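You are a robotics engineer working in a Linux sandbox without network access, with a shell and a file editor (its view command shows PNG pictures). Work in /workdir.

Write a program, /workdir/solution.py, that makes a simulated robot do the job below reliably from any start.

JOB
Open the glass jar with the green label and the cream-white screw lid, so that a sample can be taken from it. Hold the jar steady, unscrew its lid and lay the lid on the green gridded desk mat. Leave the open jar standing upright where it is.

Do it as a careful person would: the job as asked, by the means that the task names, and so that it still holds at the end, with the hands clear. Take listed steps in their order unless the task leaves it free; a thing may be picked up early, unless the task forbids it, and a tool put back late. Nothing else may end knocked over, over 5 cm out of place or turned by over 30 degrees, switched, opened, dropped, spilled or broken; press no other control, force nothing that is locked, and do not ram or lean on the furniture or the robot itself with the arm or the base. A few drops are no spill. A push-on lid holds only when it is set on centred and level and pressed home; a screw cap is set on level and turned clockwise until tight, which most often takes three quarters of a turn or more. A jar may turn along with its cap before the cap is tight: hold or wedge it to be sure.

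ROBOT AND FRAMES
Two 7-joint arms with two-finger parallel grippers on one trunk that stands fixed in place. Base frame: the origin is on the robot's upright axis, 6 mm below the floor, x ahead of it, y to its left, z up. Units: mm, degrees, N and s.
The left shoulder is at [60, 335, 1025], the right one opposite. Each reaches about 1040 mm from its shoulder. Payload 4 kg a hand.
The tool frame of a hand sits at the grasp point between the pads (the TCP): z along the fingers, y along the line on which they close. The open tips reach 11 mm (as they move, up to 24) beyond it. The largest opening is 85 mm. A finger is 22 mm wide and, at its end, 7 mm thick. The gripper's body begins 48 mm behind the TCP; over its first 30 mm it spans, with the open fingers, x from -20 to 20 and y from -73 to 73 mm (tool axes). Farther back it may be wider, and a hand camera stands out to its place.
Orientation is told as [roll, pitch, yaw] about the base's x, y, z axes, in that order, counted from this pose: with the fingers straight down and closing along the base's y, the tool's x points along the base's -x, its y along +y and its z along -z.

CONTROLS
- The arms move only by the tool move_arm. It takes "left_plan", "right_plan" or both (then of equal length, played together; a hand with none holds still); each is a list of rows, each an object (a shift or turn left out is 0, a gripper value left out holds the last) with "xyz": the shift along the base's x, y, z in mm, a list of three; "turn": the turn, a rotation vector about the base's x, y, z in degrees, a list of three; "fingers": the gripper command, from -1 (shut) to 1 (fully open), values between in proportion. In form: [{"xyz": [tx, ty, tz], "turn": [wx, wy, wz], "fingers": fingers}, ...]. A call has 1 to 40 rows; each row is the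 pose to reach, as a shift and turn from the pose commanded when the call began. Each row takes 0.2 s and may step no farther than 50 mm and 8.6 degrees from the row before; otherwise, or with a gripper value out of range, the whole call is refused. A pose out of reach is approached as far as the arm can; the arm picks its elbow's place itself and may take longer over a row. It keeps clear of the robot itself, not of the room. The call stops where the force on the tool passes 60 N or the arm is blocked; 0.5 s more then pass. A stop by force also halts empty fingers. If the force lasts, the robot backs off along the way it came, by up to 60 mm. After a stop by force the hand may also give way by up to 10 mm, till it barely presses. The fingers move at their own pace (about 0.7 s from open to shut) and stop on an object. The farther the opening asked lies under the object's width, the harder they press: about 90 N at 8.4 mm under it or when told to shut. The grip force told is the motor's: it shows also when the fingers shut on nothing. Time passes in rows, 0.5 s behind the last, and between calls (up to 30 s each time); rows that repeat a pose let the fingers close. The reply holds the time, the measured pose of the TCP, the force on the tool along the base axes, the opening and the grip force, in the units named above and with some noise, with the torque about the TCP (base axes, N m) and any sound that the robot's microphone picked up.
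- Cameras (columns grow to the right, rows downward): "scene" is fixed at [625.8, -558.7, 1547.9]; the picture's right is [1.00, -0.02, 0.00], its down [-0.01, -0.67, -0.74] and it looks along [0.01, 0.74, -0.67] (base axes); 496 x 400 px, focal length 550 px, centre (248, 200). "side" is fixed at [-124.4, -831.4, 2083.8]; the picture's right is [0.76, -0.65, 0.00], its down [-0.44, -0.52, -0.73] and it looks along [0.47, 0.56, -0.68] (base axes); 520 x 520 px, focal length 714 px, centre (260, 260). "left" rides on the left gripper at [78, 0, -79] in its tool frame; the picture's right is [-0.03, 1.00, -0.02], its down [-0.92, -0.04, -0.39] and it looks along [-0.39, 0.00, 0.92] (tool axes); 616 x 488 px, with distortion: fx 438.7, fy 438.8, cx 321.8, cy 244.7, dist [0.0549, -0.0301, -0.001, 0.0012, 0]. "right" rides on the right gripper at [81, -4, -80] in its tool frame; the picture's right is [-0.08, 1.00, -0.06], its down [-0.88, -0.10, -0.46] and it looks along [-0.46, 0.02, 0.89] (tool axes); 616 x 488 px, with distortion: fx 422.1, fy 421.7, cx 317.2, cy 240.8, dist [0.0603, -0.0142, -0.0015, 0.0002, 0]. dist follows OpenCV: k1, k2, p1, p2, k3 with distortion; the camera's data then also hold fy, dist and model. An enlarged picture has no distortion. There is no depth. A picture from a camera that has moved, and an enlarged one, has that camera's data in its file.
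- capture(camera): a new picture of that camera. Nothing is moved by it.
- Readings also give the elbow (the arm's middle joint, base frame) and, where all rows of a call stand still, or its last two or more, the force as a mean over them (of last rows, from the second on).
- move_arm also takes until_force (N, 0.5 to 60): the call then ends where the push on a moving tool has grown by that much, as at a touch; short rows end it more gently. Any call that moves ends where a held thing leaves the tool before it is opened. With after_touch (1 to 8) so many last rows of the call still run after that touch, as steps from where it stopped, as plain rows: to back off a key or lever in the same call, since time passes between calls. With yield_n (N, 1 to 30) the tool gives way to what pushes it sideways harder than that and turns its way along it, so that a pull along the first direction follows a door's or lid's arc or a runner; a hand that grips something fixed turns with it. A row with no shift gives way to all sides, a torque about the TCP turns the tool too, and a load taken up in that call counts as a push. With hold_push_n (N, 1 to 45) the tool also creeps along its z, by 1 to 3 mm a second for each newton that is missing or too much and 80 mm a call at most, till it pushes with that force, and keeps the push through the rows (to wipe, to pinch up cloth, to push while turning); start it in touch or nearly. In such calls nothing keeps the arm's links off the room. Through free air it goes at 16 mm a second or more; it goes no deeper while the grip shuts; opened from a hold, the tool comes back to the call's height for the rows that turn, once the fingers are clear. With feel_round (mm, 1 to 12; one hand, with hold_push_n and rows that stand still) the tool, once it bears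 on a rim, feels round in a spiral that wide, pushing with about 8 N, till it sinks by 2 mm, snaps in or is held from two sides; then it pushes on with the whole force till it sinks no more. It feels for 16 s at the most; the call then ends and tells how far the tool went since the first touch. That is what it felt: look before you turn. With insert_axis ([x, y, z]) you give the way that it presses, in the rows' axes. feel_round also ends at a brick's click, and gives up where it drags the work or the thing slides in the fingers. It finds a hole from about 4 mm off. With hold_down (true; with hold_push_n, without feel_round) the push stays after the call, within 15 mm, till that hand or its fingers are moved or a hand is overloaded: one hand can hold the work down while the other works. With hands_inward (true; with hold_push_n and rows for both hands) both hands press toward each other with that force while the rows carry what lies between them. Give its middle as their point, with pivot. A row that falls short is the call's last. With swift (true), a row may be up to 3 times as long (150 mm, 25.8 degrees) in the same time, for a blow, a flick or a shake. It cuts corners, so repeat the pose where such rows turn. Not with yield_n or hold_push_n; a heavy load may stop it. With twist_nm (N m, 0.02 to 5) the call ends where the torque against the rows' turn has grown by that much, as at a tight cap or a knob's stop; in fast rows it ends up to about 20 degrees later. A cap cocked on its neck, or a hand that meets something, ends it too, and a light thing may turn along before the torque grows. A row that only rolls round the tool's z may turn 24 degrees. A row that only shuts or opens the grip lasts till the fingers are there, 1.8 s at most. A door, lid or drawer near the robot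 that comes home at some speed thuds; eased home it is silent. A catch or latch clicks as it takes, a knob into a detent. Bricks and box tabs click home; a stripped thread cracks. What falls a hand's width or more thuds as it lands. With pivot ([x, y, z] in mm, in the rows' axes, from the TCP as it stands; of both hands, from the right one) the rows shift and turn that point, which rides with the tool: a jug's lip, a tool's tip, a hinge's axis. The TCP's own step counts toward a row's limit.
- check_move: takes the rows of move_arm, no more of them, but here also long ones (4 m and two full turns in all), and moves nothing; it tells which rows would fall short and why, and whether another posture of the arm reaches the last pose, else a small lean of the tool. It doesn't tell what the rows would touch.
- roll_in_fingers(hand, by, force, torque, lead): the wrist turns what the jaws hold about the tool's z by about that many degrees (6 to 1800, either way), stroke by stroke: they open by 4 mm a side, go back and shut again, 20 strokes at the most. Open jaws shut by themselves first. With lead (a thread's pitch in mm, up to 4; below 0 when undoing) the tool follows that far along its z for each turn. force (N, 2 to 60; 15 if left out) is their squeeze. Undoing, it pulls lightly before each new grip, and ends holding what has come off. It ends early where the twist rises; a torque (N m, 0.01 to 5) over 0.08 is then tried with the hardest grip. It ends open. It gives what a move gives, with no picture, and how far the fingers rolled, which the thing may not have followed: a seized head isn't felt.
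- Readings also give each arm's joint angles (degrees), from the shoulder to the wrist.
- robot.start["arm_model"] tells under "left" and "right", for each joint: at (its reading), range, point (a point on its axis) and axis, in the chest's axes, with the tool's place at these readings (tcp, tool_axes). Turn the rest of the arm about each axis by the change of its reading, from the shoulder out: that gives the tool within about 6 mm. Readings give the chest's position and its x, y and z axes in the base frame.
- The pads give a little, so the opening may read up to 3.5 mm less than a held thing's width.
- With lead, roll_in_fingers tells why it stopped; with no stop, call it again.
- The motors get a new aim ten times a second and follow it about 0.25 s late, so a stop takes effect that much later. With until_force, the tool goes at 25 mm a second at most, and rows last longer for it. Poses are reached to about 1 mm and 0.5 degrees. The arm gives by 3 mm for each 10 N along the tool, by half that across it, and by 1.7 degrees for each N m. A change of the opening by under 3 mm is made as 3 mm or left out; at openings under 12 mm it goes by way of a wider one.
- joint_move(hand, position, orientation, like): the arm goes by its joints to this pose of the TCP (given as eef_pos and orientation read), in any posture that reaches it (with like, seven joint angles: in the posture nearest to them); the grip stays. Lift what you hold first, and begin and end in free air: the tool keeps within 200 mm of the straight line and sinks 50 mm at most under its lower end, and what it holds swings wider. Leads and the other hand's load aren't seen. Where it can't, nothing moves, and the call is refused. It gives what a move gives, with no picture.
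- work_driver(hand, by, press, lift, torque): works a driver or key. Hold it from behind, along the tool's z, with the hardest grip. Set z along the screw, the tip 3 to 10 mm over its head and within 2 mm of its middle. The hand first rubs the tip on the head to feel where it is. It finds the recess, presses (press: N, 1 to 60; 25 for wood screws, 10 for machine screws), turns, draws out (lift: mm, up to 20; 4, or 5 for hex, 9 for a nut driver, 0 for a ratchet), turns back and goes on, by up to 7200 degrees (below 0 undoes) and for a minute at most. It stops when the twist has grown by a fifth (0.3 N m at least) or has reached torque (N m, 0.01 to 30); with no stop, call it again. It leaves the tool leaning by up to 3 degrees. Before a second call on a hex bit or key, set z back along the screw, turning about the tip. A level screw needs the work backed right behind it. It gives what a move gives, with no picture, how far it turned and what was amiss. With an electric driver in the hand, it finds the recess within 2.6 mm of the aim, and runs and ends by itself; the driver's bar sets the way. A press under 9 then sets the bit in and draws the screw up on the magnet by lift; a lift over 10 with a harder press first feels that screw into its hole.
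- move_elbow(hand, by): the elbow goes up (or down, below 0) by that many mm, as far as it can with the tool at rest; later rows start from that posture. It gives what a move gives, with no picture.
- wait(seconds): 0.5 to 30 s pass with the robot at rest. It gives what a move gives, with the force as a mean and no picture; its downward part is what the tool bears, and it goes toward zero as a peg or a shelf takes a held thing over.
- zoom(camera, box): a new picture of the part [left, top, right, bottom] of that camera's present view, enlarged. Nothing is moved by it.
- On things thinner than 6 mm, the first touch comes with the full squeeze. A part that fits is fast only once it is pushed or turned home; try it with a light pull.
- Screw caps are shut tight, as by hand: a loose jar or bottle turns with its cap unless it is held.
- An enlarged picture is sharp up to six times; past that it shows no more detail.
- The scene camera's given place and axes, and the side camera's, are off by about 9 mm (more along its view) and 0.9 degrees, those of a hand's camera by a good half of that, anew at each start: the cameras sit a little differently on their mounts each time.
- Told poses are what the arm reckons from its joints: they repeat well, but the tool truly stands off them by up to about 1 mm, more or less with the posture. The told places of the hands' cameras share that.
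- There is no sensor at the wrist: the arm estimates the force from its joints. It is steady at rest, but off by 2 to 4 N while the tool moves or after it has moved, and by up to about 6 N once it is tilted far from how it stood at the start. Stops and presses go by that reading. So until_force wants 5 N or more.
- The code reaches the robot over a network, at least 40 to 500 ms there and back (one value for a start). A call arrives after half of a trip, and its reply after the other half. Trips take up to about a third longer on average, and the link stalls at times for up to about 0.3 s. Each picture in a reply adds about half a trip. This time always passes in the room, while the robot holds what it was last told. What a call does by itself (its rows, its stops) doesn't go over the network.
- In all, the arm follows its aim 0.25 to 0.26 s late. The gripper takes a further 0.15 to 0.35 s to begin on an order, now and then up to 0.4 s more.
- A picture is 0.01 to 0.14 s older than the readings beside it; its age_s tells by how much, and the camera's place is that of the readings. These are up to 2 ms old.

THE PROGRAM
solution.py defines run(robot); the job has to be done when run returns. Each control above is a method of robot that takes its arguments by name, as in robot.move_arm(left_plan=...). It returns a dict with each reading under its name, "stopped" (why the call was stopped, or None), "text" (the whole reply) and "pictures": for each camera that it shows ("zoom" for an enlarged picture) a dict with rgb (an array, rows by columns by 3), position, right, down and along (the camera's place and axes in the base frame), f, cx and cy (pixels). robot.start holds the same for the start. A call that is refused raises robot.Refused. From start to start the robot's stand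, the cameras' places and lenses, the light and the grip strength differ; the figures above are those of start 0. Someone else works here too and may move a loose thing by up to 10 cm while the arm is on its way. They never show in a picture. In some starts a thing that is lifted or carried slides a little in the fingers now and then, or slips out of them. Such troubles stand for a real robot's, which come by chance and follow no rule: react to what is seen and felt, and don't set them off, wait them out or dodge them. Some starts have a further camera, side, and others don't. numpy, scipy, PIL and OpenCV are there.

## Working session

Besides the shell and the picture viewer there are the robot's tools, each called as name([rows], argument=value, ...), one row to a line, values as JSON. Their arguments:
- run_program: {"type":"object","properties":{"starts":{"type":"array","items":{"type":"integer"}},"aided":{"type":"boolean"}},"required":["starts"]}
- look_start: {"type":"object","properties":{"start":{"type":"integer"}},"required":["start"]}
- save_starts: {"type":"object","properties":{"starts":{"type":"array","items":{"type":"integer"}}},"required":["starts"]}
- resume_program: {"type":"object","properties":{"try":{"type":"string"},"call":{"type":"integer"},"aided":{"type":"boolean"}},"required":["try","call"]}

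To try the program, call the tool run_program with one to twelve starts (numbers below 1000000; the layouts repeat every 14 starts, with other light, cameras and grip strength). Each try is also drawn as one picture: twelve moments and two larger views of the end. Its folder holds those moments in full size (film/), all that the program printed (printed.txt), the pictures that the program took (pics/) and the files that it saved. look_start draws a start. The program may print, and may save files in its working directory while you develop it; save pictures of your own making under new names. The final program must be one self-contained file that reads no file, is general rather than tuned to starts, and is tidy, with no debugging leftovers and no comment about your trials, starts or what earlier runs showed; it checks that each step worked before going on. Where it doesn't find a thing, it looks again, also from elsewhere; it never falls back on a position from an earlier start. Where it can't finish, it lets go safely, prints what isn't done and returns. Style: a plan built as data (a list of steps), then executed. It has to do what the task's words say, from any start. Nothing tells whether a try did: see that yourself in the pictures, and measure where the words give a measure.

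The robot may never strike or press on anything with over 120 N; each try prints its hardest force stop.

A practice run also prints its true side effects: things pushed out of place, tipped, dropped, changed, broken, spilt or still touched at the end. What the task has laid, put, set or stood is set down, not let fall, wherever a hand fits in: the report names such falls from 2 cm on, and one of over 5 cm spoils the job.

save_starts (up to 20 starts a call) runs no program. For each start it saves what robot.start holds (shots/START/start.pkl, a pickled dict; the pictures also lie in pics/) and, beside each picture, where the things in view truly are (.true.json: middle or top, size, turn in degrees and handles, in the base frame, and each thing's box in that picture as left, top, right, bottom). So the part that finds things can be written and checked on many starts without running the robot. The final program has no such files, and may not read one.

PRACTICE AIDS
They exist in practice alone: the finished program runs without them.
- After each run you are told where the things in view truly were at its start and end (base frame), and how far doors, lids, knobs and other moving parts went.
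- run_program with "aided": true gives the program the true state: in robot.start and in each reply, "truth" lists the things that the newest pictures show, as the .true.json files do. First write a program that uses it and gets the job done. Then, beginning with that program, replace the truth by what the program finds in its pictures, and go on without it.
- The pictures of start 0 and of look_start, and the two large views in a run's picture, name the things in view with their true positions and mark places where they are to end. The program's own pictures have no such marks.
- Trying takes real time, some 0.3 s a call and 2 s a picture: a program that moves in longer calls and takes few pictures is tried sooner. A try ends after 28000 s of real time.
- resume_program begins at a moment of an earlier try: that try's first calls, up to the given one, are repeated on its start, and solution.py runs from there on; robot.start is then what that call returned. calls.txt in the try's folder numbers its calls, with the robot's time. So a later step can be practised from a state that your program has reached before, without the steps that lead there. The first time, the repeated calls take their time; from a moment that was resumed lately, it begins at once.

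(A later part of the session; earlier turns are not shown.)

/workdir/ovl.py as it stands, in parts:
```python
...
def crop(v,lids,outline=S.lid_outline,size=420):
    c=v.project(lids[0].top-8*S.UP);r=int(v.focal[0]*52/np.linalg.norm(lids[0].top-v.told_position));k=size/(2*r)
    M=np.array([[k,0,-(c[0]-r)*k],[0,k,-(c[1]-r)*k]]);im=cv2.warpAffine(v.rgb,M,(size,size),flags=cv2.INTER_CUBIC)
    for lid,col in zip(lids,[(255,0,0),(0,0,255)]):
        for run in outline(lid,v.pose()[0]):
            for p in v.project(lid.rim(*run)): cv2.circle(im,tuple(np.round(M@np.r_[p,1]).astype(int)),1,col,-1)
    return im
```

run_program(starts=[70003,71404,72807,74210,75611,77013,78402,79812,81200,82601,84005,85409], aided=false)

```text
start 70003: the program ran to its end; ended at 230 s after 156 calls; force stops 0; side effects: none; picture: runs/051_start70003/film.png
truly, at the start (base frame, mm): mayonnaise jar middle [903.0, -14.0, 819.0], turned -49.0 degrees; key case middle [700.0, 375.0, 1176.0], turned -49.0 degrees; pocket notebook middle [623.0, 272.0, 771.0], turned -36.0 degrees; pocket notebook middle [620.0, 275.0, 762.0], turned -44.0 degrees; pocket notebook middle [618.0, 278.0, 753.0], turned -52.0 degrees; desk thermometer middle [699.0, 118.0, 770.0], turned -36.0 degrees; folded glasses middle [744.0, 151.0, 768.0], turned -44.0 degrees
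truly, at the end (base frame, mm): mayonnaise jar middle [903.0, -14.0, 819.0], turned -48.0 degrees; keyboard space key middle [963.0, 134.0, 881.0], slid to -0.0 (shut 0.0, open 2.0); lid middle [840.0, 70.0, 760.0], turned -119.0 degrees; desk thermometer middle [699.0, 118.0, 770.0], turned -36.0 degrees; keyboard x key middle [941.0, 195.0, 881.0], slid to -0.0 (shut 0.0, open 2.0); keyboard c key middle [953.0, 181.0, 881.0], slid to -0.0 (shut 0.0, open 2.0); keyboard w key middle [929.0, 208.0, 881.0], slid to -0.0 (shut 0.0, open 2.0); keyboard v key middle [965.0, 167.0, 881.0], slid to -0.0 (shut 0.0, open 2.0); folded glasses middle [744.0, 151.0, 768.0], turned -44.0 degrees; keyboard b key middle [977.0, 154.0, 881.0], slid to -0.0 (shut 0.0, open 2.0); pin box lid middle [840.0, 216.0, 814.0], turned -49.0 degrees; keyboard n key middle [989.0, 140.0, 881.0], slid to -0.0 (shut 0.0, open 2.0); keyboard d key middle [962.0, 197.0, 881.0], slid to -0.0 (shut 0.0, open 2.0); keyboard s key middle [950.0, 211.0, 881.0], slid to -0.0 (shut 0.0, open 2.0); keyboard f key middle [974.0, 184.0, 881.0], slid to -0.0 (shut 0.0, open 2.0); keyboard q key middle [938.0, 224.0, 881.0], slid to -0.0 (shut 0.0, open 2.0)
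truly, parts that move: keyboard w key slides from 0 (shut) to 2 (open) mm: -0 at the start, -0 to -0 on the way, -0 at the end; keyboard space key slides from 0 (shut) to 2 (open) mm: -0 at the start, -0 to -0 on the way, -0 at the end; keyboard x key slides from 0 (shut) to 2 (open) mm: -0 at the start, -0 to -0 on the way, -0 at the end; keyboard c key slides from 0 (shut) to 2 (open) mm: -0 at the start, -0 to -0 on the way, -0 at the end; keyboard v key slides from 0 (shut) to 2 (open) mm: -0 at the start, -0 to -0 on the way, -0 at the end; keyboard b key slides from 0 (shut) to 2 (open) mm: -0 at the start, -0 to -0 on the way, -0 at the end; keyboard n key slides from 0 (shut) to 2 (open) mm: -0 at the start, -0 to -0 on the way, -0 at the end; keyboard s key slides from 0 (shut) to 2 (open) mm: -0 at the start, -0 to -0 on the way, -0 at the end
Done: the jar stands open and its lid lies on the mat.

start 71404: the program ran to its end; ended at 227 s after 167 calls; force stops 0; side effects: none; picture: runs/051_start71404/film.png
truly, at the start (base frame, mm): mayonnaise jar middle [859.0, -83.0, 836.0], turned -49.0 degrees; key case middle [657.0, 310.0, 1194.0], turned -49.0 degrees; pocket notebook middle [577.0, 197.0, 783.0], turned -41.0 degrees; pocket notebook middle [574.0, 200.0, 775.0], turned -49.0 degrees; pocket notebook middle [572.0, 203.0, 767.0], turned -57.0 degrees; coiled headphone lead middle [741.0, 383.0, 1146.0], turned -49.0 degrees; desk thermometer middle [670.0, 40.0, 784.0], turned -49.0 degrees; lid middle [859.0, -83.0, 893.0], turned -49.0 degrees; folded glasses middle [700.0, 85.0, 784.0], turned -44.0 degrees; coiled phone lead middle [715.0, 200.0, 774.0], turned -49.0 degrees; pin box lid middle [786.0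, 134.0, 827.0], turned -39.0 degrees
truly, at the end (base frame, mm): mayonnaise jar middle [863.0, -81.0, 836.0], turned -54.0 degrees; keyboard space key middle [921.0, 66.0, 896.0], slid to -0.0 (shut 0.0, open 2.0); lid middle [784.0, 8.0, 774.0], turned -121.0 degrees; keyboard x key middle [898.0, 127.0, 896.0], slid to -0.0 (shut 0.0, open 2.0); keyboard c key middle [910.0, 113.0, 896.0], slid to -0.0 (shut 0.0, open 2.0); pin box lid middle [786.0, 136.0, 827.0], turned -39.0 degrees; keyboard w key middle [886.0, 141.0, 896.0], slid to -0.0 (shut 0.0, open 2.0); keyboard v key middle [922.0, 99.0, 896.0], slid to -0.0 (shut 0.0, open 2.0); keyboard b key middle [934.0, 86.0, 896.0], slid to -0.0 (shut 0.0, open 2.0); desk thermometer middle [670.0, 40.0, 784.0], turned -49.0 degrees; keyboard n key middle [946.0, 72.0, 896.0], slid to -0.0 (shut 0.0, open 2.0); folded glasses middle [700.0, 85.0, 784.0], turned -44.0 degrees; keyboard d key middle [920.0, 129.0, 896.0], slid to -0.0 (shut 0.0, open 2.0); keyboard s key middle [908.0, 143.0, 896.0], slid to -0.0 (shut 0.0, open 2.0); keyboard f key middle [932.0, 116.0, 896.0], slid to -0.0 (shut 0.0, open 2.0); keyboard q key middle [896.0, 157.0, 896.0], slid to -0.0 (shut 0.0, open 2.0)
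truly, parts that move: keyboard w key slides from 0 (shut) to 2 (open) mm: -0 at the start, -0 to -0 on the way, -0 at the end; keyboard space key slides from 0 (shut) to 2 (open) mm: -0 at the start, -0 to -0 on the way, -0 at the end; keyboard x key slides from 0 (shut) to 2 (open) mm: -0 at the start, -0 to -0 on the way, -0 at the end; keyboard c key slides from 0 (shut) to 2 (open) mm: -0 at the start, -0 to -0 on the way, -0 at the end; keyboard v key slides from 0 (shut) to 2 (open) mm: -0 at the start, -0 to -0 on the way, -0 at the end; keyboard b key slides from 0 (shut) to 2 (open) mm: -0 at the start, -0 to -0 on the way, -0 at the end; keyboard n key slides from 0 (shut) to 2 (open) mm: -0 at the start, -0 to -0 on the way, -0 at the end; keyboard d key slides from 0 (shut) to 2 (open) mm: -0 at the start, -0 to -0 on the way, -0 at the end
Done: the jar stands open and its lid lies on the mat.

start 72807: the program ran to its end; ended at 245 s after 168 calls; force stops 0; side effects: none; picture: runs/051_start72807/film.png
truly, at the start (base frame, mm): mayonnaise jar middle [881.0, 109.0, 904.0], turned -41.0 degrees; desk thermometer middle [672.0, 196.0, 841.0], turned -29.0 degrees; key case middle [606.0, 505.0, 1288.0], turned -41.0 degrees
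truly, at the end (base frame, mm): mayonnaise jar middle [883.0, 109.0, 904.0], turned -42.0 degrees; keyboard space key middle [926.0, 279.0, 965.0], slid to -0.0 (shut 0.0, open 3.0); lid middle [794.0, 180.0, 832.0], turned -131.0 degrees; desk thermometer middle [672.0, 196.0, 841.0], turned -29.0 degrees; keyboard c key middle [908.0, 329.0, 965.0], slid to -0.0 (shut 0.0, open 3.0); keyboard v key middle [923.0, 316.0, 965.0], slid to -0.0 (shut 0.0, open 3.0); keyboard x key middle [893.0, 342.0, 965.0], slid to -0.0 (shut 0.0, open 3.0); keyboard b key middle [938.0, 303.0, 965.0], slid to -0.0 (shut 0.0, open 3.0); keyboard w key middle [878.0, 355.0, 965.0], slid to -0.0 (shut 0.0, open 3.0); keyboard n key middle [953.0, 289.0, 965.0], slid to -0.0 (shut 0.0, open 3.0); folded glasses middle [685.0, 268.0, 841.0], turned -36.0 degrees; pin box lid middle [780.0, 352.0, 889.0], turned -41.0 degrees; keyboard d key middle [916.0, 348.0, 965.0], slid to -0.0 (shut 0.0, open 3.0); keyboard f key middle [931.0, 335.0, 965.0], slid to -0.0 (shut 0.0, open 3.0); keyboard s key middle [902.0, 361.0, 965.0], slid to -0.0 (shut 0.0, open 3.0); keyboard g key middle [946.0, 322.0, 965.0], slid to -0.0 (shut 0.0, open 3.0)
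truly, parts that move: keyboard w key slides from 0 (shut) to 3 (open) mm: -0 at the start, -0 to -0 on the way, -0 at the end; keyboard space key slides from 0 (shut) to 3 (open) mm: -0 at the start, -0 to -0 on the way, -0 at the end; keyboard c key slides from 0 (shut) to 3 (open) mm: -0 at the start, -0 to -0 on the way, -0 at the end; keyboard v key slides from 0 (shut) to 3 (open) mm: -0 at the start, -0 to -0 on the way, -0 at the end; keyboard x key slides from 0 (shut) to 3 (open) mm: -0 at the start, -0 to -0 on the way, -0 at the end; keyboard b key slides from 0 (shut) to 3 (open) mm: -0 at the start, -0 to -0 on the way, -0 at the end; keyboard n key slides from 0 (shut) to 3 (open) mm: -0 at the start, -0 to -0 on the way, -0 at the end; keyboard f key slides from 0 (shut) to 3 (open) mm: -0 at the start, -0 to -0 on the way, -0 at the end
Done: the jar stands open and its lid lies on the mat.

start 74210: the program ran to its end; ended at 266 s after 194 calls; force stops 0; side effects: none; picture: runs/051_start74210/film.png
truly, at the start (base frame, mm): mayonnaise jar middle [894.0, 46.0, 839.0], turned -41.0 degrees; key case middle [636.0, 409.0, 1202.0], turned -41.0 degrees; pocket notebook middle [570.0, 270.0, 789.0], turned -20.0 degrees; pocket notebook middle [567.0, 272.0, 781.0], turned -28.0 degrees; pocket notebook middle [564.0, 274.0, 773.0], turned -36.0 degrees; desk thermometer middle [688.0, 141.0, 789.0], turned -41.0 degrees; coiled headphone lead middle [709.0, 493.0, 1155.0], turned -41.0 degrees; folded glasses middle [720.0, 205.0, 789.0], turned -23.0 degrees
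truly, at the end (base frame, mm): mayonnaise jar middle [894.0, 46.0, 839.0], turned -41.0 degrees; keyboard space key middle [933.0, 203.0, 904.0], slid to -0.0 (shut 0.0, open 2.0); lid middle [808.0, 131.0, 780.0], turned -113.0 degrees; desk thermometer middle [688.0, 141.0, 789.0], turned -41.0 degrees; keyboard x key middle [902.0, 261.0, 904.0], slid to -0.0 (shut 0.0, open 2.0); keyboard c key middle [916.0, 249.0, 904.0], slid to -0.0 (shut 0.0, open 2.0); keyboard w key middle [888.0, 273.0, 904.0], slid to -0.0 (shut 0.0, open 2.0); keyboard v key middle [930.0, 237.0, 904.0], slid to -0.0 (shut 0.0, open 2.0); keyboard b key middle [944.0, 225.0, 904.0], slid to -0.0 (shut 0.0, open 2.0); folded glasses middle [720.0, 205.0, 789.0], turned -23.0 degrees; keyboard n key middle [958.0, 213.0, 904.0], slid to -0.0 (shut 0.0, open 2.0); pin box lid middle [798.0, 269.0, 830.0], turned -41.0 degrees; keyboard d key middle [924.0, 267.0, 904.0], slid to -0.0 (shut 0.0, open 2.0); keyboard s key middle [910.0, 279.0, 904.0], slid to -0.0 (shut 0.0, open 2.0); keyboard f key middle [938.0, 255.0, 904.0], slid to -0.0 (shut 0.0, open 2.0); keyboard q key middle [896.0, 291.0, 904.0], slid to -0.0 (shut 0.0, open 2.0)
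truly, parts that move: keyboard w key slides from 0 (shut) to 2 (open) mm: -0 at the start, -0 to -0 on the way, -0 at the end; keyboard x key slides from 0 (shut) to 2 (open) mm: -0 at the start, -0 to -0 on the way, -0 at the end; keyboard space key slides from 0 (shut) to 2 (open) mm: -0 at the start, -0 to -0 on the way, -0 at the end; keyboard c key slides from 0 (shut) to 2 (open) mm: -0 at the start, -0 to -0 on the way, -0 at the end; keyboard v key slides from 0 (shut) to 2 (open) mm: -0 at the start, -0 to -0 on the way, -0 at the end; keyboard b key slides from 0 (shut) to 2 (open) mm: -0 at the start, -0 to -0 on the way, -0 at the end; keyboard n key slides from 0 (shut) to 2 (open) mm: -0 at the start, -0 to -0 on the way, -0 at the end; keyboard d key slides from 0 (shut) to 2 (open) mm: -0 at the start, -0 to -0 on the way, -0 at the end
Done: the jar stands open and its lid lies on the mat.

start 75611: the program ran to its end; ended at 245 s after 172 calls; force stops 0; side effects: none; picture: runs/051_start75611/film.png
truly, at the start (base frame, mm): mayonnaise jar middle [874.0, 38.0, 816.0], turned -44.0 degrees; key case middle [645.0, 402.0, 1164.0], turned -44.0 degrees; pocket notebook middle [587.0, 289.0, 766.0], turned -48.0 degrees; pocket notebook middle [585.0, 292.0, 758.0], turned -56.0 degrees; pocket notebook middle [583.0, 295.0, 750.0], turned -64.0 degrees; desk thermometer middle [690.0, 130.0, 765.0], turned -53.0 degrees; coiled headphone lead middle [720.0, 479.0, 1118.0], turned -44.0 degrees; folded glasses middle [706.0, 187.0, 764.0], turned -39.0 degrees
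truly, at the end (base frame, mm): mayonnaise jar middle [874.0, 39.0, 816.0], turned -43.0 degrees; keyboard space key middle [921.0, 188.0, 875.0], slid to -0.0 (shut 0.0, open 2.0); desk thermometer middle [690.0, 130.0, 765.0], turned -53.0 degrees; lid middle [808.0, 109.0, 756.0], turned -140.0 degrees; keyboard x key middle [894.0, 245.0, 875.0], slid to -0.0 (shut 0.0, open 2.0); keyboard w key middle [881.0, 257.0, 875.0], slid to -0.0 (shut 0.0, open 2.0); keyboard c key middle [907.0, 233.0, 875.0], slid to -0.0 (shut 0.0, open 2.0); keyboard v key middle [920.0, 220.0, 875.0], slid to -0.0 (shut 0.0, open 2.0); folded glasses middle [706.0, 187.0, 764.0], turned -39.0 degrees; keyboard b key middle [933.0, 208.0, 875.0], slid to -0.0 (shut 0.0, open 2.0); pin box lid middle [794.0, 258.0, 805.0], turned -44.0 degrees; keyboard n key middle [945.0, 196.0, 875.0], slid to -0.0 (shut 0.0, open 2.0); keyboard s key middle [902.0, 262.0, 875.0], slid to -0.0 (shut 0.0, open 2.0); keyboard d key middle [915.0, 249.0, 875.0], slid to -0.0 (shut 0.0, open 2.0); keyboard q key middle [890.0, 274.0, 875.0], slid to -0.0 (shut 0.0, open 2.0); keyboard f key middle [928.0, 237.0, 875.0], slid to -0.0 (shut 0.0, open 2.0)
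truly, parts that move: keyboard w key slides from 0 (shut) to 2 (open) mm: -0 at the start, -0 to -0 on the way, -0 at the end; keyboard x key slides from 0 (shut) to 2 (open) mm: -0 at the start, -0 to -0 on the way, -0 at the end; keyboard q key slides from 0 (shut) to 2 (open) mm: -0 at the start, -0 to -0 on the way, -0 at the end; keyboard space key slides from 0 (shut) to 2 (open) mm: -0 at the start, -0 to -0 on the way, -0 at the end; keyboard c key slides from 0 (shut) to 2 (open) mm: -0 at the start, -0 to -0 on the way, -0 at the end; keyboard v key slides from 0 (shut) to 2 (open) mm: -0 at the start, -0 to -0 on the way, -0 at the end; keyboard b key slides from 0 (shut) to 2 (open) mm: -0 at the start, -0 to -0 on the way, -0 at the end; keyboard n key slides from 0 (shut) to 2 (open) mm: -0 at the start, -0 to -0 on the way, -0 at the end
Done: the jar stands open and its lid lies on the mat.

start 77013: the program ran to its end; ended at 228 s after 176 calls; force stops 0; side effects: none; picture: runs/051_start77013/film.png
truly, at the start (base frame, mm): mayonnaise jar middle [871.0, 43.0, 843.0], turned -42.0 degrees; key case middle [621.0, 411.0, 1203.0], turned -42.0 degrees; pocket notebook middle [555.0, 288.0, 790.0], turned -34.0 degrees; pocket notebook middle [552.0, 291.0, 782.0], turned -42.0 degrees; pocket notebook middle [549.0, 294.0, 774.0], turned -50.0 degrees; desk thermometer middle [649.0, 153.0, 791.0], turned -47.0 degrees; coiled headphone lead middle [696.0, 494.0, 1155.0], turned -42.0 degrees; folded glasses middle [691.0, 191.0, 789.0], turned -37.0 degrees; crumpled tissue middle [683.0, 341.0, 795.0], its own corners [[618.0, 372.0, 810.0], [634.0, 374.0, 774.0], [738.0, 296.0, 791.0], [730.0, 295.0, 822.0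]], 28% lying open; coiled phone lead middle [692.0, 308.0, 782.0], turned -42.0 degrees
truly, at the end (base frame, mm): mayonnaise jar middle [876.0, 52.0, 843.0], turned -55.0 degrees; keyboard space key middle [914.0, 200.0, 904.0], slid to -0.0 (shut 0.0, open 2.0); keyboard x key middle [884.0, 258.0, 904.0], slid to -0.0 (shut 0.0, open 2.0); keyboard c key middle [898.0, 245.0, 904.0], slid to -0.0 (shut 0.0, open 2.0); keyboard w key middle [870.0, 270.0, 904.0], slid to -0.0 (shut 0.0, open 2.0); keyboard v key middle [911.0, 233.0, 904.0], slid to -0.0 (shut 0.0, open 2.0); lid middle [793.0, 119.0, 781.0], turned -125.0 degrees; keyboard b key middle [925.0, 221.0, 904.0], slid to -0.0 (shut 0.0, open 2.0); keyboard n key middle [939.0, 208.0, 904.0], slid to -0.0 (shut 0.0, open 2.0); pin box lid middle [780.0, 268.0, 830.0], turned -42.0 degrees; desk thermometer middle [649.0, 153.0, 791.0], turned -47.0 degrees; folded glasses middle [691.0, 191.0, 789.0], turned -37.0 degrees; keyboard s key middle [892.0, 275.0, 904.0], slid to -0.0 (shut 0.0, open 2.0); keyboard d key middle [906.0, 263.0, 904.0], slid to -0.0 (shut 0.0, open 2.0); keyboard q key middle [878.0, 288.0, 904.0], slid to -0.0 (shut 0.0, open 2.0); keyboard f key middle [919.0, 251.0, 904.0], slid to -0.0 (shut 0.0, open 2.0)
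truly, parts that move: keyboard w key slides from 0 (shut) to 2 (open) mm: -0 at the start, -0 to -0 on the way, -0 at the end; keyboard x key slides from 0 (shut) to 2 (open) mm: -0 at the start, -0 to -0 on the way, -0 at the end; keyboard q key slides from 0 (shut) to 2 (open) mm: -0 at the start, -0 to -0 on the way, -0 at the end; keyboard space key slides from 0 (shut) to 2 (open) mm: -0 at the start, -0 to -0 on the way, -0 at the end; keyboard c key slides from 0 (shut) to 2 (open) mm: -0 at the start, -0 to -0 on the way, -0 at the end; keyboard v key slides from 0 (shut) to 2 (open) mm: -0 at the start, -0 to -0 on the way, -0 at the end; keyboard b key slides from 0 (shut) to 2 (open) mm: -0 at the start, -0 to -0 on the way, -0 at the end; keyboard n key slides from 0 (shut) to 2 (open) mm: -0 at the start, -0 to -0 on the way, -0 at the end
Done: the jar stands open and its lid lies on the mat.

start 78402: the program ran to its end; ended at 241 s after 167 calls; force stops 0; side effects: none; picture: runs/051_start78402/film.png
truly, at the start (base frame, mm): mayonnaise jar middle [700.0, -15.0, 804.0], turned -93.0 degrees; lid middle [700.0, -15.0, 862.0], turned -93.0 degrees; desk thermometer middle [650.0, 213.0, 750.0], turned -91.0 degrees; folded glasses middle [704.0, 210.0, 750.0], turned -88.0 degrees; desk lamp head middle [673.0, -387.0, 1231.0], turned to -0.0 degrees (shut -70.0, open 15.0); pin box lid middle [815.0, 189.0, 788.0], turned -93.0 degrees; keyboard space key middle [844.0, 47.0, 859.0], slid to -0.0 (shut 0.0, open 2.0); pocket notebook middle [695.0, 372.0, 751.0], turned -85.0 degrees; keyboard w key middle [871.0, 122.0, 859.0], slid to -0.0 (shut 0.0, open 2.0); keyboard x key middle [870.0, 104.0, 859.0],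 slid to -0.0 (shut 0.0, open 2.0); key case middle [827.0, 395.0, 1147.0], turned -93.0 degrees; keyboard c key middle [869.0, 86.0, 859.0], slid to -0.0 (shut 0.0, open 2.0); keyboard v key middle [868.0, 69.0, 859.0], slid to -0.0 (shut 0.0, open 2.0); pocket notebook middle [695.0, 375.0, 742.0], turned -93.0 degrees; keyboard b key middle [866.0, 51.0, 859.0], slid to -0.0 (shut 0.0, open 2.0); pin box middle [815.0, 189.0, 761.0], turned -93.0 degrees
truly, at the end (base frame, mm): mayonnaise jar middle [699.0, -15.0, 804.0], turned -93.0 degrees; computer mouse middle [710.0, -146.0, 759.0], turned -23.0 degrees; drawing tablet middle [717.0, -103.0, 736.0], turned -92.0 degrees; gridded desk mat middle [707.0, -156.0, 731.0], turned -93.0 degrees; lid middle [695.0, 93.0, 741.0], turned -162.0 degrees; keyboard space key middle [844.0, 47.0, 859.0], slid to -0.0 (shut 0.0, open 2.0); keyboard scan key middle [882.0, -143.0, 859.0], slid to -0.0 (shut 0.0, open 2.0); desk thermometer middle [650.0, 213.0, 750.0], turned -91.0 degrees; keyboard save key middle [879.0, -199.0, 859.0], slid to -0.0 (shut 0.0, open 2.0); keyboard middle [874.0, -39.0, 851.0], turned -93.0 degrees; binder clip middle [737.0, -285.0, 740.0], turned -63.0 degrees; folded glasses middle [704.0, 210.0, 750.0], turned -88.0 degrees; keyboard m key middle [879.0, -33.0, 859.0], slid to -0.0 (shut 0.0, open 2.0); keyboard enter key middle [893.0, -74.0, 859.0], slid to -0.0 (shut 0.0, open 2.0); plug charger middle [697.0, -339.0, 743.0], turned -73.0 degrees; keyboard n key middle [865.0, 33.0, 859.0], slid to -0.0 (shut 0.0, open 2.0)
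truly, parts that move: desk lamp head turns from -70 (shut) to 15 (open) degrees: -0 at the start, -0 to -0 on the way, -0 at the end; keyboard space key slides from 0 (shut) to 2 (open) mm: -0 at the start, -0 to -0 on the way, -0 at the end; keyboard w key slides from 0 (shut) to 2 (open) mm: -0 at the start, -0 to -0 on the way, -0 at the end; keyboard x key slides from 0 (shut) to 2 (open) mm: -0 at the start, -0 to -0 on the way, -0 at the end; keyboard c key slides from 0 (shut) to 2 (open) mm: -0 at the start, -0 to -0 on the way, -0 at the end; keyboard v key slides from 0 (shut) to 2 (open) mm: -0 at the start, -0 to -0 on the way, -0 at the end; keyboard b key slides from 0 (shut) to 2 (open) mm: -0 at the start, -0 to -0 on the way, -0 at the end; desk lamp upper arm turns from -30 (shut) to 30 (open) degrees: -0.1 at the start, -0.1 to -0.1 on the way, -0.1 at the end
Done: the jar stands open and its lid lies on the mat.

start 79812: the program ran to its end; ended at 194 s after 151 calls; force stops 0; side effects: none; picture: runs/051_start79812/film.png
truly, at the start (base frame, mm): mayonnaise jar middle [794.0, 10.0, 905.0], turned -85.0 degrees; desk thermometer middle [707.0, 237.0, 847.0], turned -85.0 degrees; lid middle [794.0, 10.0, 968.0], turned -32.0 degrees
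truly, at the end (base frame, mm): mayonnaise jar middle [796.0, 10.0, 905.0], turned -88.0 degrees; computer mouse middle [827.0, -133.0, 858.0], turned -15.0 degrees; drawing tablet middle [828.0, -83.0, 833.0], turned -84.0 degrees; gridded desk mat middle [825.0, -144.0, 827.0], turned -85.0 degrees; lid middle [781.0, 138.0, 837.0], turned -173.0 degrees; keyboard space key middle [942.0, 101.0, 970.0], slid to -0.0 (shut 0.0, open 3.0); desk thermometer middle [707.0, 237.0, 847.0], turned -85.0 degrees; keyboard n key middle [969.0, 90.0, 970.0], slid to -0.0 (shut 0.0, open 3.0); keyboard b key middle [967.0, 110.0, 970.0], slid to -0.0 (shut 0.0, open 3.0); keyboard v key middle [965.0, 129.0, 970.0], slid to -0.0 (shut 0.0, open 3.0); folded glasses middle [769.0, 261.0, 845.0], turned -80.0 degrees; keyboard middle [990.0, 11.0, 961.0], turned -85.0 degrees; keyboard c key middle [963.0, 149.0, 970.0], slid to -0.0 (shut 0.0, open 3.0); keyboard scan key middle [1016.0, -101.0, 970.0], slid to -0.0 (shut 0.0, open 3.0); keyboard m key middle [995.0, 19.0, 970.0], slid to -0.0 (shut 0.0, open 3.0); keyboard x key middle [962.0, 169.0, 970.0], slid to -0.0 (shut 0.0, open 3.0)
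truly, parts that move: desk lamp head turns from -70 (shut) to 15 (open) degrees: -0 at the start, -0 to -0 on the way, -0 at the end; keyboard space key slides from 0 (shut) to 3 (open) mm: -0 at the start, -0 to -0 on the way, -0 at the end; keyboard n key slides from 0 (shut) to 3 (open) mm: -0 at the start, -0 to -0 on the way, -0 at the end; keyboard b key slides from 0 (shut) to 3 (open) mm: -0 at the start, -0 to -0 on the way, -0 at the end; keyboard v key slides from 0 (shut) to 3 (open) mm: -0 at the start, -0 to -0 on the way, -0 at the end; keyboard c key slides from 0 (shut) to 3 (open) mm: -0 at the start, -0 to -0 on the way, -0 at the end; keyboard x key slides from 0 (shut) to 3 (open) mm: -0 at the start, -0 to -0 on the way, -0 at the end; keyboard k key slides from 0 (shut) to 3 (open) mm: -0 at the start, -0 to -0 on the way, -0 at the end
Done: the jar stands open and its lid lies on the mat.

start 81200: the program ran to its end; ended at 268 s after 196 calls; force stops 0; side effects: none; picture: runs/051_start81200/film.png
truly, at the start (base frame, mm): mayonnaise jar middle [859.0, -45.0, 836.0], turned -49.0 degrees; pocket notebook middle [575.0, 232.0, 788.0], turned -41.0 degrees; pocket notebook middle [573.0, 235.0, 778.0], turned -49.0 degrees; pocket notebook middle [570.0, 238.0, 769.0], turned -57.0 degrees; key case middle [654.0, 345.0, 1194.0], turned -49.0 degrees; desk thermometer middle [672.0, 64.0, 786.0], turned -39.0 degrees; folded glasses middle [699.0, 121.0, 783.0], turned -44.0 degrees; crumpled tissue middle [698.0, 271.0, 792.0], its own corners [[651.0, 327.0, 797.0], [671.0, 303.0, 772.0], [735.0, 216.0, 785.0], [708.0, 210.0, 816.0]], 27% lying open; coiled phone lead middle [713.0, 236.0, 774.0],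 turned -49.0 degrees; pin box lid middle [803.0, 194.0, 826.0], turned -34.0 degrees; coiled headphone lead middle [737.0, 418.0, 1146.0], turned -49.0 degrees; pin box middle [803.0, 194.0, 798.0], turned -34.0 degrees; keyboard w key middle [884.0, 178.0, 897.0], slid to -0.0 (shut 0.0, open 2.0); felt pen middle [780.0, 373.0, 857.0], turned -67.0 degrees; felt pen middle [768.0, 398.0, 868.0], turned -67.0 degrees; keyboard x key middle [896.0, 164.0, 897.0], slid to -0.0 (shut 0.0, open 2.0)
truly, at the end (base frame, mm): mayonnaise jar middle [859.0, -45.0, 836.0], turned -48.0 degrees; keyboard space key middle [919.0, 104.0, 897.0], slid to -0.0 (shut 0.0, open 2.0); lid middle [780.0, 34.0, 775.0], turned -136.0 degrees; desk thermometer middle [672.0, 64.0, 786.0], turned -39.0 degrees; keyboard x key middle [896.0, 164.0, 897.0], slid to -0.0 (shut 0.0, open 2.0); keyboard c key middle [908.0, 151.0, 897.0], slid to -0.0 (shut 0.0, open 2.0); keyboard w key middle [884.0, 178.0, 897.0], slid to -0.0 (shut 0.0, open 2.0); keyboard v key middle [920.0, 137.0, 897.0], slid to -0.0 (shut 0.0, open 2.0); keyboard b key middle [933.0, 123.0, 897.0], slid to -0.0 (shut 0.0, open 2.0); folded glasses middle [699.0, 121.0, 783.0], turned -44.0 degrees; keyboard n key middle [945.0, 110.0, 897.0], slid to -0.0 (shut 0.0, open 2.0); keyboard s key middle [906.0, 181.0, 897.0], slid to -0.0 (shut 0.0, open 2.0); keyboard d key middle [918.0, 167.0, 897.0], slid to -0.0 (shut 0.0, open 2.0); pin box lid middle [803.0, 194.0, 826.0], turned -34.0 degrees; keyboard q key middle [894.0, 195.0, 897.0], slid to -0.0 (shut 0.0, open 2.0); keyboard f key middle [930.0, 154.0, 897.0], slid to -0.0 (shut 0.0, open 2.0)
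truly, parts that move: keyboard w key slides from 0 (shut) to 2 (open) mm: -0 at the start, -0 to -0 on the way, -0 at the end; keyboard x key slides from 0 (shut) to 2 (open) mm: -0 at the start, -0 to -0 on the way, -0 at the end; keyboard q key slides from 0 (shut) to 2 (open) mm: -0 at the start, -0 to -0 on the way, -0 at the end; keyboard space key slides from 0 (shut) to 2 (open) mm: -0 at the start, -0 to -0 on the way, -0 at the end; keyboard c key slides from 0 (shut) to 2 (open) mm: -0 at the start, -0 to -0 on the way, -0 at the end; keyboard v key slides from 0 (shut) to 2 (open) mm: -0 at the start, -0 to -0 on the way, -0 at the end; keyboard b key slides from 0 (shut) to 2 (open) mm: -0 at the start, -0 to -0 on the way, -0 at the end; keyboard n key slides from 0 (shut) to 2 (open) mm: -0 at the start, -0 to -0 on the way, -0 at the end
Done: the jar stands open and its lid lies on the mat.

start 82601: the program ran to its end; ended at 272 s after 165 calls; force stops 0; side effects: none; picture: runs/051_start82601/film.png
truly, at the start (base frame, mm): mayonnaise jar middle [767.0, -4.0, 792.0], turned -52.0 degrees; key case middle [591.0, 381.0, 1138.0], turned -52.0 degrees; desk thermometer middle [592.0, 122.0, 746.0], turned -52.0 degrees; folded glasses middle [623.0, 164.0, 745.0], turned -47.0 degrees; pocket notebook middle [509.0, 277.0, 745.0], turned -44.0 degrees; pocket notebook middle [507.0, 280.0, 737.0], turned -52.0 degrees; pin box lid middle [718.0, 222.0, 786.0], turned -52.0 degrees; pocket notebook middle [505.0, 282.0, 729.0], turned -60.0 degrees; crumpled tissue middle [593.0, 310.0, 748.0], its own corners [[568.0, 357.0, 734.0], [613.0, 343.0, 728.0], [566.0, 253.0, 759.0], [547.0, 300.0, 746.0]], 33% lying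 open; coiled phone lead middle [642.0, 273.0, 735.0], turned -52.0 degrees; keyboard w key middle [803.0, 209.0, 853.0], slid to -0.0 (shut 0.0, open 2.0); coiled headphone lead middle [675.0, 447.0, 1092.0], turned -52.0 degrees; pin box middle [718.0, 222.0, 758.0], turned -52.0 degrees; keyboard x key middle [814.0, 195.0, 853.0], slid to -0.0 (shut 0.0, open 2.0); keyboard q key middle [813.0, 224.0, 853.0], slid to -0.0 (shut 0.0, open 2.0); lid middle [767.0, -4.0, 843.0], turned -52.0 degrees
truly, at the end (base frame, mm): mayonnaise jar middle [768.0, -4.0, 792.0], turned -52.0 degrees; keyboard space key middle [833.0, 136.0, 853.0], slid to -0.0 (shut 0.0, open 2.0); desk thermometer middle [592.0, 122.0, 746.0], turned -52.0 degrees; lid middle [699.0, 83.0, 735.0], turned -133.0 degrees; folded glasses middle [623.0, 164.0, 745.0], turned -47.0 degrees; keyboard x key middle [814.0, 195.0, 853.0], slid to -0.0 (shut 0.0, open 2.0); keyboard c key middle [825.0, 182.0, 853.0], slid to -0.0 (shut 0.0, open 2.0); keyboard w key middle [803.0, 209.0, 853.0], slid to -0.0 (shut 0.0, open 2.0); keyboard v key middle [836.0, 168.0, 853.0], slid to -0.0 (shut 0.0, open 2.0); keyboard b key middle [847.0, 154.0, 853.0], slid to -0.0 (shut 0.0, open 2.0); pin box lid middle [718.0, 222.0, 786.0], turned -52.0 degrees; keyboard n key middle [858.0, 140.0, 853.0], slid to -0.0 (shut 0.0, open 2.0); keyboard s key middle [824.0, 210.0, 853.0], slid to -0.0 (shut 0.0, open 2.0); keyboard d key middle [835.0, 197.0, 853.0], slid to -0.0 (shut 0.0, open 2.0); keyboard q key middle [813.0, 224.0, 853.0], slid to -0.0 (shut 0.0, open 2.0); keyboard f key middle [846.0, 183.0, 853.0], slid to -0.0 (shut 0.0, open 2.0)
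truly, parts that move: keyboard w key slides from 0 (shut) to 2 (open) mm: -0 at the start, -0 to -0 on the way, -0 at the end; keyboard x key slides from 0 (shut) to 2 (open) mm: -0 at the start, -0 to -0 on the way, -0 at the end; keyboard q key slides from 0 (shut) to 2 (open) mm: -0 at the start, -0 to -0 on the way, -0 at the end; keyboard c key slides from 0 (shut) to 2 (open) mm: -0 at the start, -0 to -0 on the way, -0 at the end; keyboard s key slides from 0 (shut) to 2 (open) mm: -0 at the start, -0 to -0 on the way, -0 at the end; keyboard space key slides from 0 (shut) to 2 (open) mm: -0 at the start, -0 to -0 on the way, -0 at the end; keyboard v key slides from 0 (shut) to 2 (open) mm: -0 at the start, -0 to -0 on the way, -0 at the end; keyboard a key slides from 0 (shut) to 2 (open) mm: -0 at the start, -0 to -0 on the way, -0 at the end
Done: the jar stands open and its lid lies on the mat.

start 84005: the program ran to its end; ended at 263 s after 176 calls; force stops 0; side effects: none; picture: runs/051_start84005/film.png
truly, at the start (base frame, mm): mayonnaise jar middle [841.0, 0.0, 820.0], turned -89.0 degrees; desk thermometer middle [776.0, 210.0, 772.0], turned -89.0 degrees; colour pencil middle [782.0, -345.0, 758.0], turned 173.0 degrees; lid middle [841.0, 0.0, 871.0], turned -89.0 degrees; folded glasses middle [827.0, 226.0, 772.0], turned -84.0 degrees; computer mouse middle [862.0, -125.0, 780.0], turned -19.0 degrees; pocket notebook middle [805.0, 388.0, 775.0], turned -81.0 degrees; pocket notebook middle [804.0, 391.0, 766.0], turned -89.0 degrees; gridded desk mat middle [860.0, -142.0, 754.0], turned -89.0 degrees; colour pencil middle [820.0, -386.0, 758.0], turned 157.0 degrees; pocket notebook middle [804.0,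 395.0, 757.0], turned -97.0 degrees
truly, at the end (base frame, mm): mayonnaise jar middle [841.0, 0.0, 820.0], turned -88.0 degrees; computer mouse middle [862.0, -125.0, 780.0], turned -19.0 degrees; drawing tablet middle [866.0, -85.0, 760.0], turned -88.0 degrees; gridded desk mat middle [860.0, -142.0, 754.0], turned -89.0 degrees; lid middle [843.0, 100.0, 763.0], turned -171.0 degrees; desk thermometer middle [776.0, 210.0, 772.0], turned -89.0 degrees; keyboard space key middle [981.0, 73.0, 883.0], slid to -0.0 (shut 0.0, open 2.0); folded glasses middle [827.0, 226.0, 772.0], turned -84.0 degrees; keyboard scan key middle [1035.0, -114.0, 883.0], slid to -0.0 (shut 0.0, open 2.0); keyboard middle [1019.0, -11.0, 876.0], turned -89.0 degrees; keyboard n key middle [1004.0, 62.0, 883.0], slid to -0.0 (shut 0.0, open 2.0); keyboard b key middle [1004.0, 79.0, 883.0], slid to -0.0 (shut 0.0, open 2.0); keyboard m key middle [1023.0, -4.0, 883.0], slid to -0.0 (shut 0.0, open 2.0); keyboard v key middle [1003.0, 97.0, 883.0], slid to -0.0 (shut 0.0, open 2.0); keyboard save key middle [1037.0, -171.0, 883.0], slid to -0.0 (shut 0.0, open 2.0); binder clip middle [901.0, -276.0, 763.0], turned -59.0 degrees
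truly, parts that move: desk lamp head turns from -70 (shut) to 15 (open) degrees: -0 at the start, -0 to -0 on the way, -0 at the end; keyboard space key slides from 0 (shut) to 2 (open) mm: -0 at the start, -0 to -0 on the way, -0 at the end; keyboard n key slides from 0 (shut) to 2 (open) mm: -0 at the start, -0 to -0 on the way, -0 at the end; keyboard b key slides from 0 (shut) to 2 (open) mm: -0 at the start, -0 to -0 on the way, -0 at the end; keyboard v key slides from 0 (shut) to 2 (open) mm: -0 at the start, -0 to -0 on the way, -0 at the end; keyboard c key slides from 0 (shut) to 2 (open) mm: -0 at the start, -0 to -0 on the way, -0 at the end; keyboard x key slides from 0 (shut) to 2 (open) mm: -0 at the start, -0 to -0 on the way, -0 at the end; keyboard k key slides from 0 (shut) to 2 (open) mm: -0 at the start, -0 to -0 on the way, -0 at the end
Done: the jar stands open and its lid lies on the mat.

start 85409: the program ran to its end; ended at 272 s after 177 calls; force stops 0; side effects: none; picture: runs/051_start85409/film.png
truly, at the start (base frame, mm): mayonnaise jar middle [808.0, 19.0, 836.0], turned -84.0 degrees; desk thermometer middle [722.0, 230.0, 783.0], turned -84.0 degrees; folded glasses middle [772.0, 251.0, 786.0], turned -79.0 degrees; pocket notebook middle [730.0, 406.0, 787.0], turned -68.0 degrees; pocket notebook middle [729.0, 409.0, 778.0], turned -76.0 degrees; pocket notebook middle [728.0, 413.0, 769.0], turned -84.0 degrees; lid middle [808.0, 19.0, 891.0], turned -84.0 degrees; colour pencil middle [780.0, -344.0, 770.0], turned 178.0 degrees; desk lamp head middle [846.0, -368.0, 1288.0], turned to -0.0 degrees (shut -70.0, open 15.0)
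truly, at the end (base frame, mm): mayonnaise jar middle [807.0, 21.0, 836.0], turned -83.0 degrees; computer mouse middle [841.0, -115.0, 794.0], turned -14.0 degrees; drawing tablet middle [841.0, -70.0, 772.0], turned -83.0 degrees; lid middle [789.0, 125.0, 775.0], turned -157.0 degrees; gridded desk mat middle [840.0, -124.0, 766.0], turned -84.0 degrees; desk thermometer middle [722.0, 230.0, 783.0], turned -84.0 degrees; keyboard space key middle [945.0, 108.0, 900.0], slid to -0.0 (shut 0.0, open 2.0); folded glasses middle [772.0, 251.0, 786.0], turned -79.0 degrees; keyboard b key middle [968.0, 116.0, 900.0], slid to -0.0 (shut 0.0, open 2.0); keyboard n key middle [970.0, 98.0, 900.0], slid to -0.0 (shut 0.0, open 2.0); keyboard v key middle [965.0, 135.0, 900.0], slid to -0.0 (shut 0.0, open 2.0); keyboard c key middle [963.0, 153.0, 900.0], slid to -0.0 (shut 0.0, open 2.0); keyboard middle [991.0, 25.0, 891.0], turned -84.0 degrees; keyboard x key middle [961.0, 171.0, 900.0], slid to -0.0 (shut 0.0, open 2.0); keyboard scan key middle [1018.0, -80.0, 900.0], slid to -0.0 (shut 0.0, open 2.0); keyboard m key middle [995.0, 32.0, 900.0], slid to -0.0 (shut 0.0, open 2.0)
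truly, parts that move: desk lamp head turns from -70 (shut) to 15 (open) degrees: -0 at the start, -0 to -0 on the way, -0 at the end; keyboard space key slides from 0 (shut) to 2 (open) mm: -0 at the start, -0 to -0 on the way, -0 at the end; keyboard n key slides from 0 (shut) to 2 (open) mm: -0 at the start, -0 to -0 on the way, -0 at the end; keyboard b key slides from 0 (shut) to 2 (open) mm: -0 at the start, -0 to -0 on the way, -0 at the end; keyboard v key slides from 0 (shut) to 2 (open) mm: -0 at the start, -0 to -0 on the way, -0 at the end; keyboard c key slides from 0 (shut) to 2 (open) mm: -0 at the start, -0 to -0 on the way, -0 at the end; keyboard x key slides from 0 (shut) to 2 (open) mm: -0 at the start, -0 to -0 on the way, -0 at the end; keyboard j key slides from 0 (shut) to 2 (open) mm: -0 at the start, -0 to -0 on the way, -0 at the end
Done: the jar stands open and its lid lies on the mat.
```

View /workdir/runs/051_start77013/film.png

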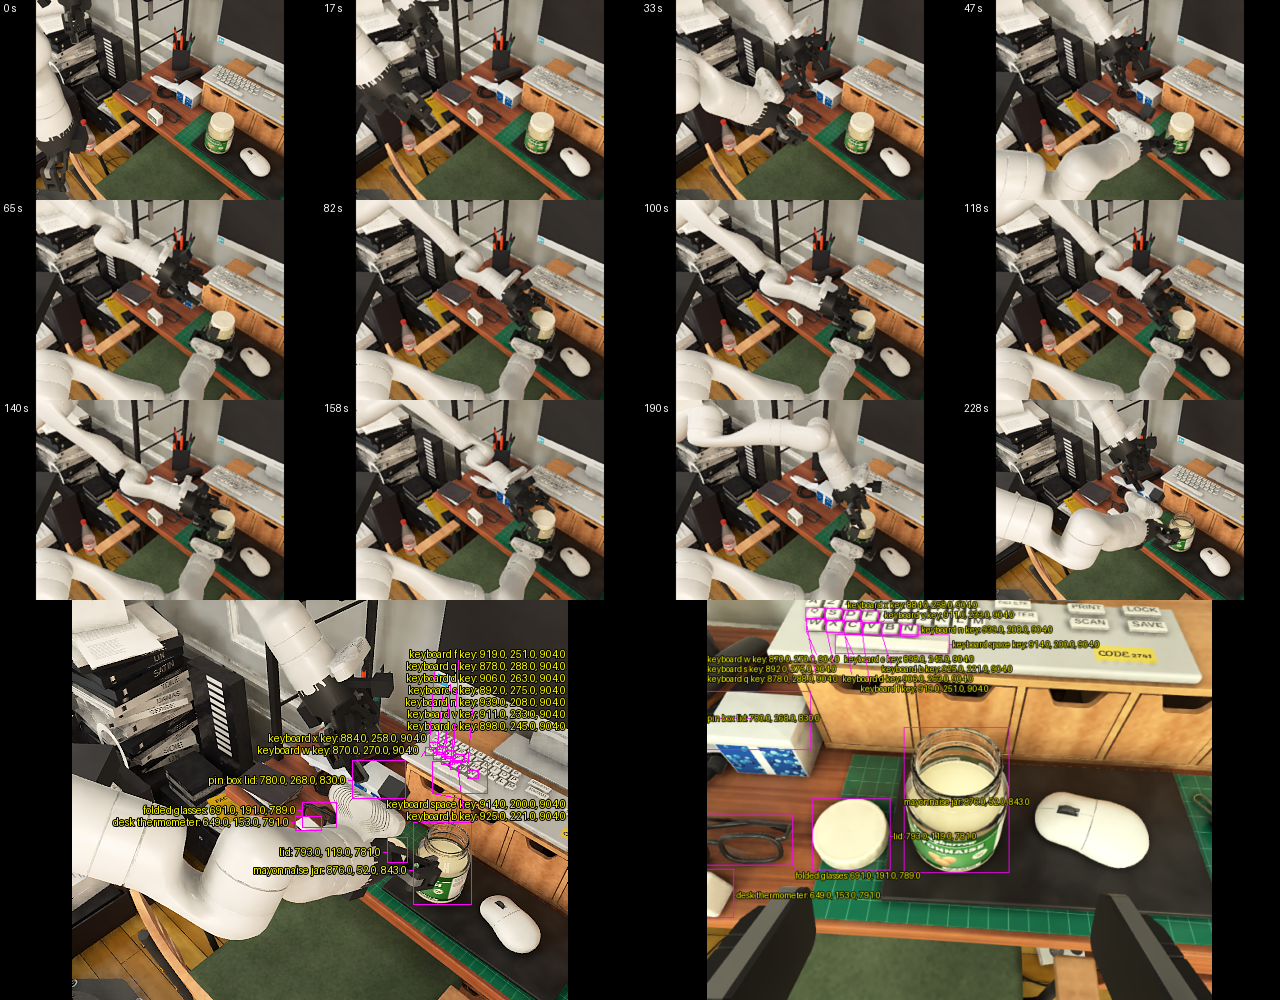

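```bash
cd /workdir && ls runs/051_start77013 runs/051_start77013/film runs/051_start77013/pics | head -120; cat runs/051_start77013/calls.txt | cut -c1-160 | sed -n 40,176p
```

```text
runs/051_start77013:
calls.txt
film
film.png
pics
printed.txt
solution.py

runs/051_start77013/film:
00_0s.png
01_17s.png
02_33s.png
03_47s.png
04_65s.png
05_82s.png
06_100s.png
07_118s.png
08_140s.png
09_158s.png
10_190s.png
11_228s.png

runs/051_start77013/pics:
000_left.json
000_left.png
000_right.json
000_right.png
000_scene.json
000_scene.png
000_side.json
000_side.png
001_left.json
001_left.png
002_right.json
002_right.png
003_left.json
003_left.png
004_right.json
004_right.png
007_left.json
007_left.png
008_right.json
008_right.png
009_scene.json
009_scene.png
011_left.json
011_left.png
014_left.json
014_left.png
016_left.json
016_left.png
018_right.json
018_right.png
021_right.json
021_right.png
023_right.json
023_right.png
026_left.json
026_left.png
044_left.json
044_left.png
045_right.json
045_right.png
054_left.json
054_left.png
055_right.json
055_right.png
057_left.json
057_left.png
058_right.json
058_right.png
071_left.json
071_left.png
072_right.json
072_right.png
176_left.json
176_left.png
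177_right.json
177_right.png
189_left.json
189_left.png
190_right.json
190_right.png
200_left.json
200_left.png
201_right.json
201_right.png
204_left.json
204_left.png
205_right.json
205_right.png
40 46.9 s move_arm
41 48.4 s move_elbow
42 49.5 s move_arm
43 50.4 s move_elbow
44 51.5 s move_arm
45 52.7 s move_elbow
46 52.8 s capture
47 52.9 s capture
48 54.6 s move_arm
49 54.7 s capture
50 54.8 s capture
51 57.4 s move_arm
52 59.5 s move_arm
53 61.6 s move_arm
54 62.7 s move_arm
55 63.6 s move_arm
56 64.6 s move_arm
57 65.6 s move_arm
58 66.7 s move_arm
59 67.7 s move_arm
60 68.7 s move_arm
61 68.7 s capture
62 68.8 s capture
63 69.8 s move_arm
64 72.2 s move_arm
65 74.0 s move_arm
66 76.3 s move_arm
67 77.5 s move_arm
68 78.7 s move_arm
69 79.8 s move_arm
70 81.1 s move_arm
71 82.3 s move_arm
72 83.5 s move_arm
73 84.2 s move_arm
74 86.3 s move_arm
75 88.1 s move_arm
76 89.3 s move_arm
77 90.5 s move_arm
78 91.8 s move_arm
79 93.1 s move_arm
80 94.3 s move_arm
81 95.5 s move_arm
82 96.3 s move_arm
83 98.2 s move_arm
84 100.2 s move_arm
85 101.3 s move_arm
86 102.5 s move_arm
87 103.7 s move_arm
88 104.8 s move_arm
89 106.2 s move_arm
90 107.3 s move_arm
91 108.1 s move_arm
92 109.9 s move_arm
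93 111.9 s move_arm
94 113.1 s move_arm
95 114.2 s move_arm
96 115.4 s move_arm
97 116.6 s move_arm
98 118.0 s move_arm
99 119.2 s move_arm
100 120.5 s move_elbow
101 121.3 s move_arm
102 123.4 s move_arm
103 125.3 s move_arm
104 126.5 s move_arm
105 127.7 s move_arm
106 128.8 s move_arm
107 130.2 s move_arm
108 131.5 s move_arm
109 132.8 s move_arm
110 133.6 s move_arm
111 135.8 s move_arm
112 137.9 s move_arm
113 139.1 s move_arm
114 140.2 s move_arm
115 141.4 s move_arm
116 142.6 s move_arm
117 143.8 s move_arm
118 144.9 s move_arm
119 145.7 s move_arm
120 147.6 s move_arm
121 150.0 s move_arm
122 151.4 s move_arm
123 152.6 s move_arm
124 153.8 s move_arm
125 154.9 s move_arm
126 156.1 s move_arm
127 157.4 s move_arm
128 158.2 s move_arm
129 160.1 s move_arm
130 162.1 s move_arm
131 163.3 s move_arm
132 164.5 s move_arm
133 165.6 s move_arm
134 166.9 s move_arm
135 168.1 s move_arm
136 169.4 s move_arm
137 170.3 s move_elbow
138 171.1 s move_arm
139 172.9 s move_arm
140 174.9 s move_arm
141 176.1 s move_arm
142 177.4 s move_arm
143 178.5 s move_arm
144 179.5 s move_arm
145 180.8 s move_arm
146 182.0 s move_arm
147 182.8 s move_elbow
148 184.0 s move_arm
149 185.1 s move_elbow
150 185.2 s capture
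151 185.3 s capture
152 190.2 s move_arm
153 191.7 s move_arm
154 193.5 s move_arm
155 196.6 s move_arm
156 199.0 s move_arm
157 204.4 s move_arm
158 205.5 s move_arm
159 208.5 s move_arm
160 209.3 s move_arm
161 209.4 s capture
162 209.5 s capture
163 211.0 s move_arm
164 216.6 s move_arm
165 217.8 s move_arm
166 221.2 s move_arm
167 222.5 s move_arm
168 223.5 s move_arm
169 224.4 s move_arm
170 225.4 s move_arm
171 225.5 s capture
172 225.6 s capture
173 226.8 s move_arm
174 227.6 s move_arm
175 227.7 s capture
176 227.8 s capture
```

```bash
cd /workdir && cat > mont51.py <<'E'
import glob, sys
from PIL import Image, ImageDraw
runs=sorted(glob.glob(f'runs/{sys.argv[1]}_start*'))
W,H=410,325
m=Image.new('RGB',(4*W,3*H))
for i,r in enumerate(runs):
    p=sorted(glob.glob(r+'/pics/*_right.png'))[-1]
    im=Image.open(p).convert('RGB').crop((40,80,450,405))
    ImageDraw.Draw(im).text((4,4),r.split('start')[1],fill='red')
    m.paste(im,((i%4)*W,(i//4)*H))
m.save(f'ends_{sys.argv[1]}.png')
E
python mont51.py 051
python - <<'E'
from PIL import Image, ImageDraw
n=['058_right','072_right','177_right','190_right','057_left','071_left','176_left','189_left']
W,H=410,325
m=Image.new('RGB',(4*W,2*H))
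for i,k in enumerate(n):
    im=Image.open(f'/workdir/runs/051_start77013/pics/{k}.png').convert('RGB').resize((W,H))
    ImageDraw.Draw(im).text((4,4),k,fill='red')
    m.paste(im,((i%4)*W,(i//4)*H))
m.save('/workdir/seq_77013.png')
E
```

```text
(no output)
```

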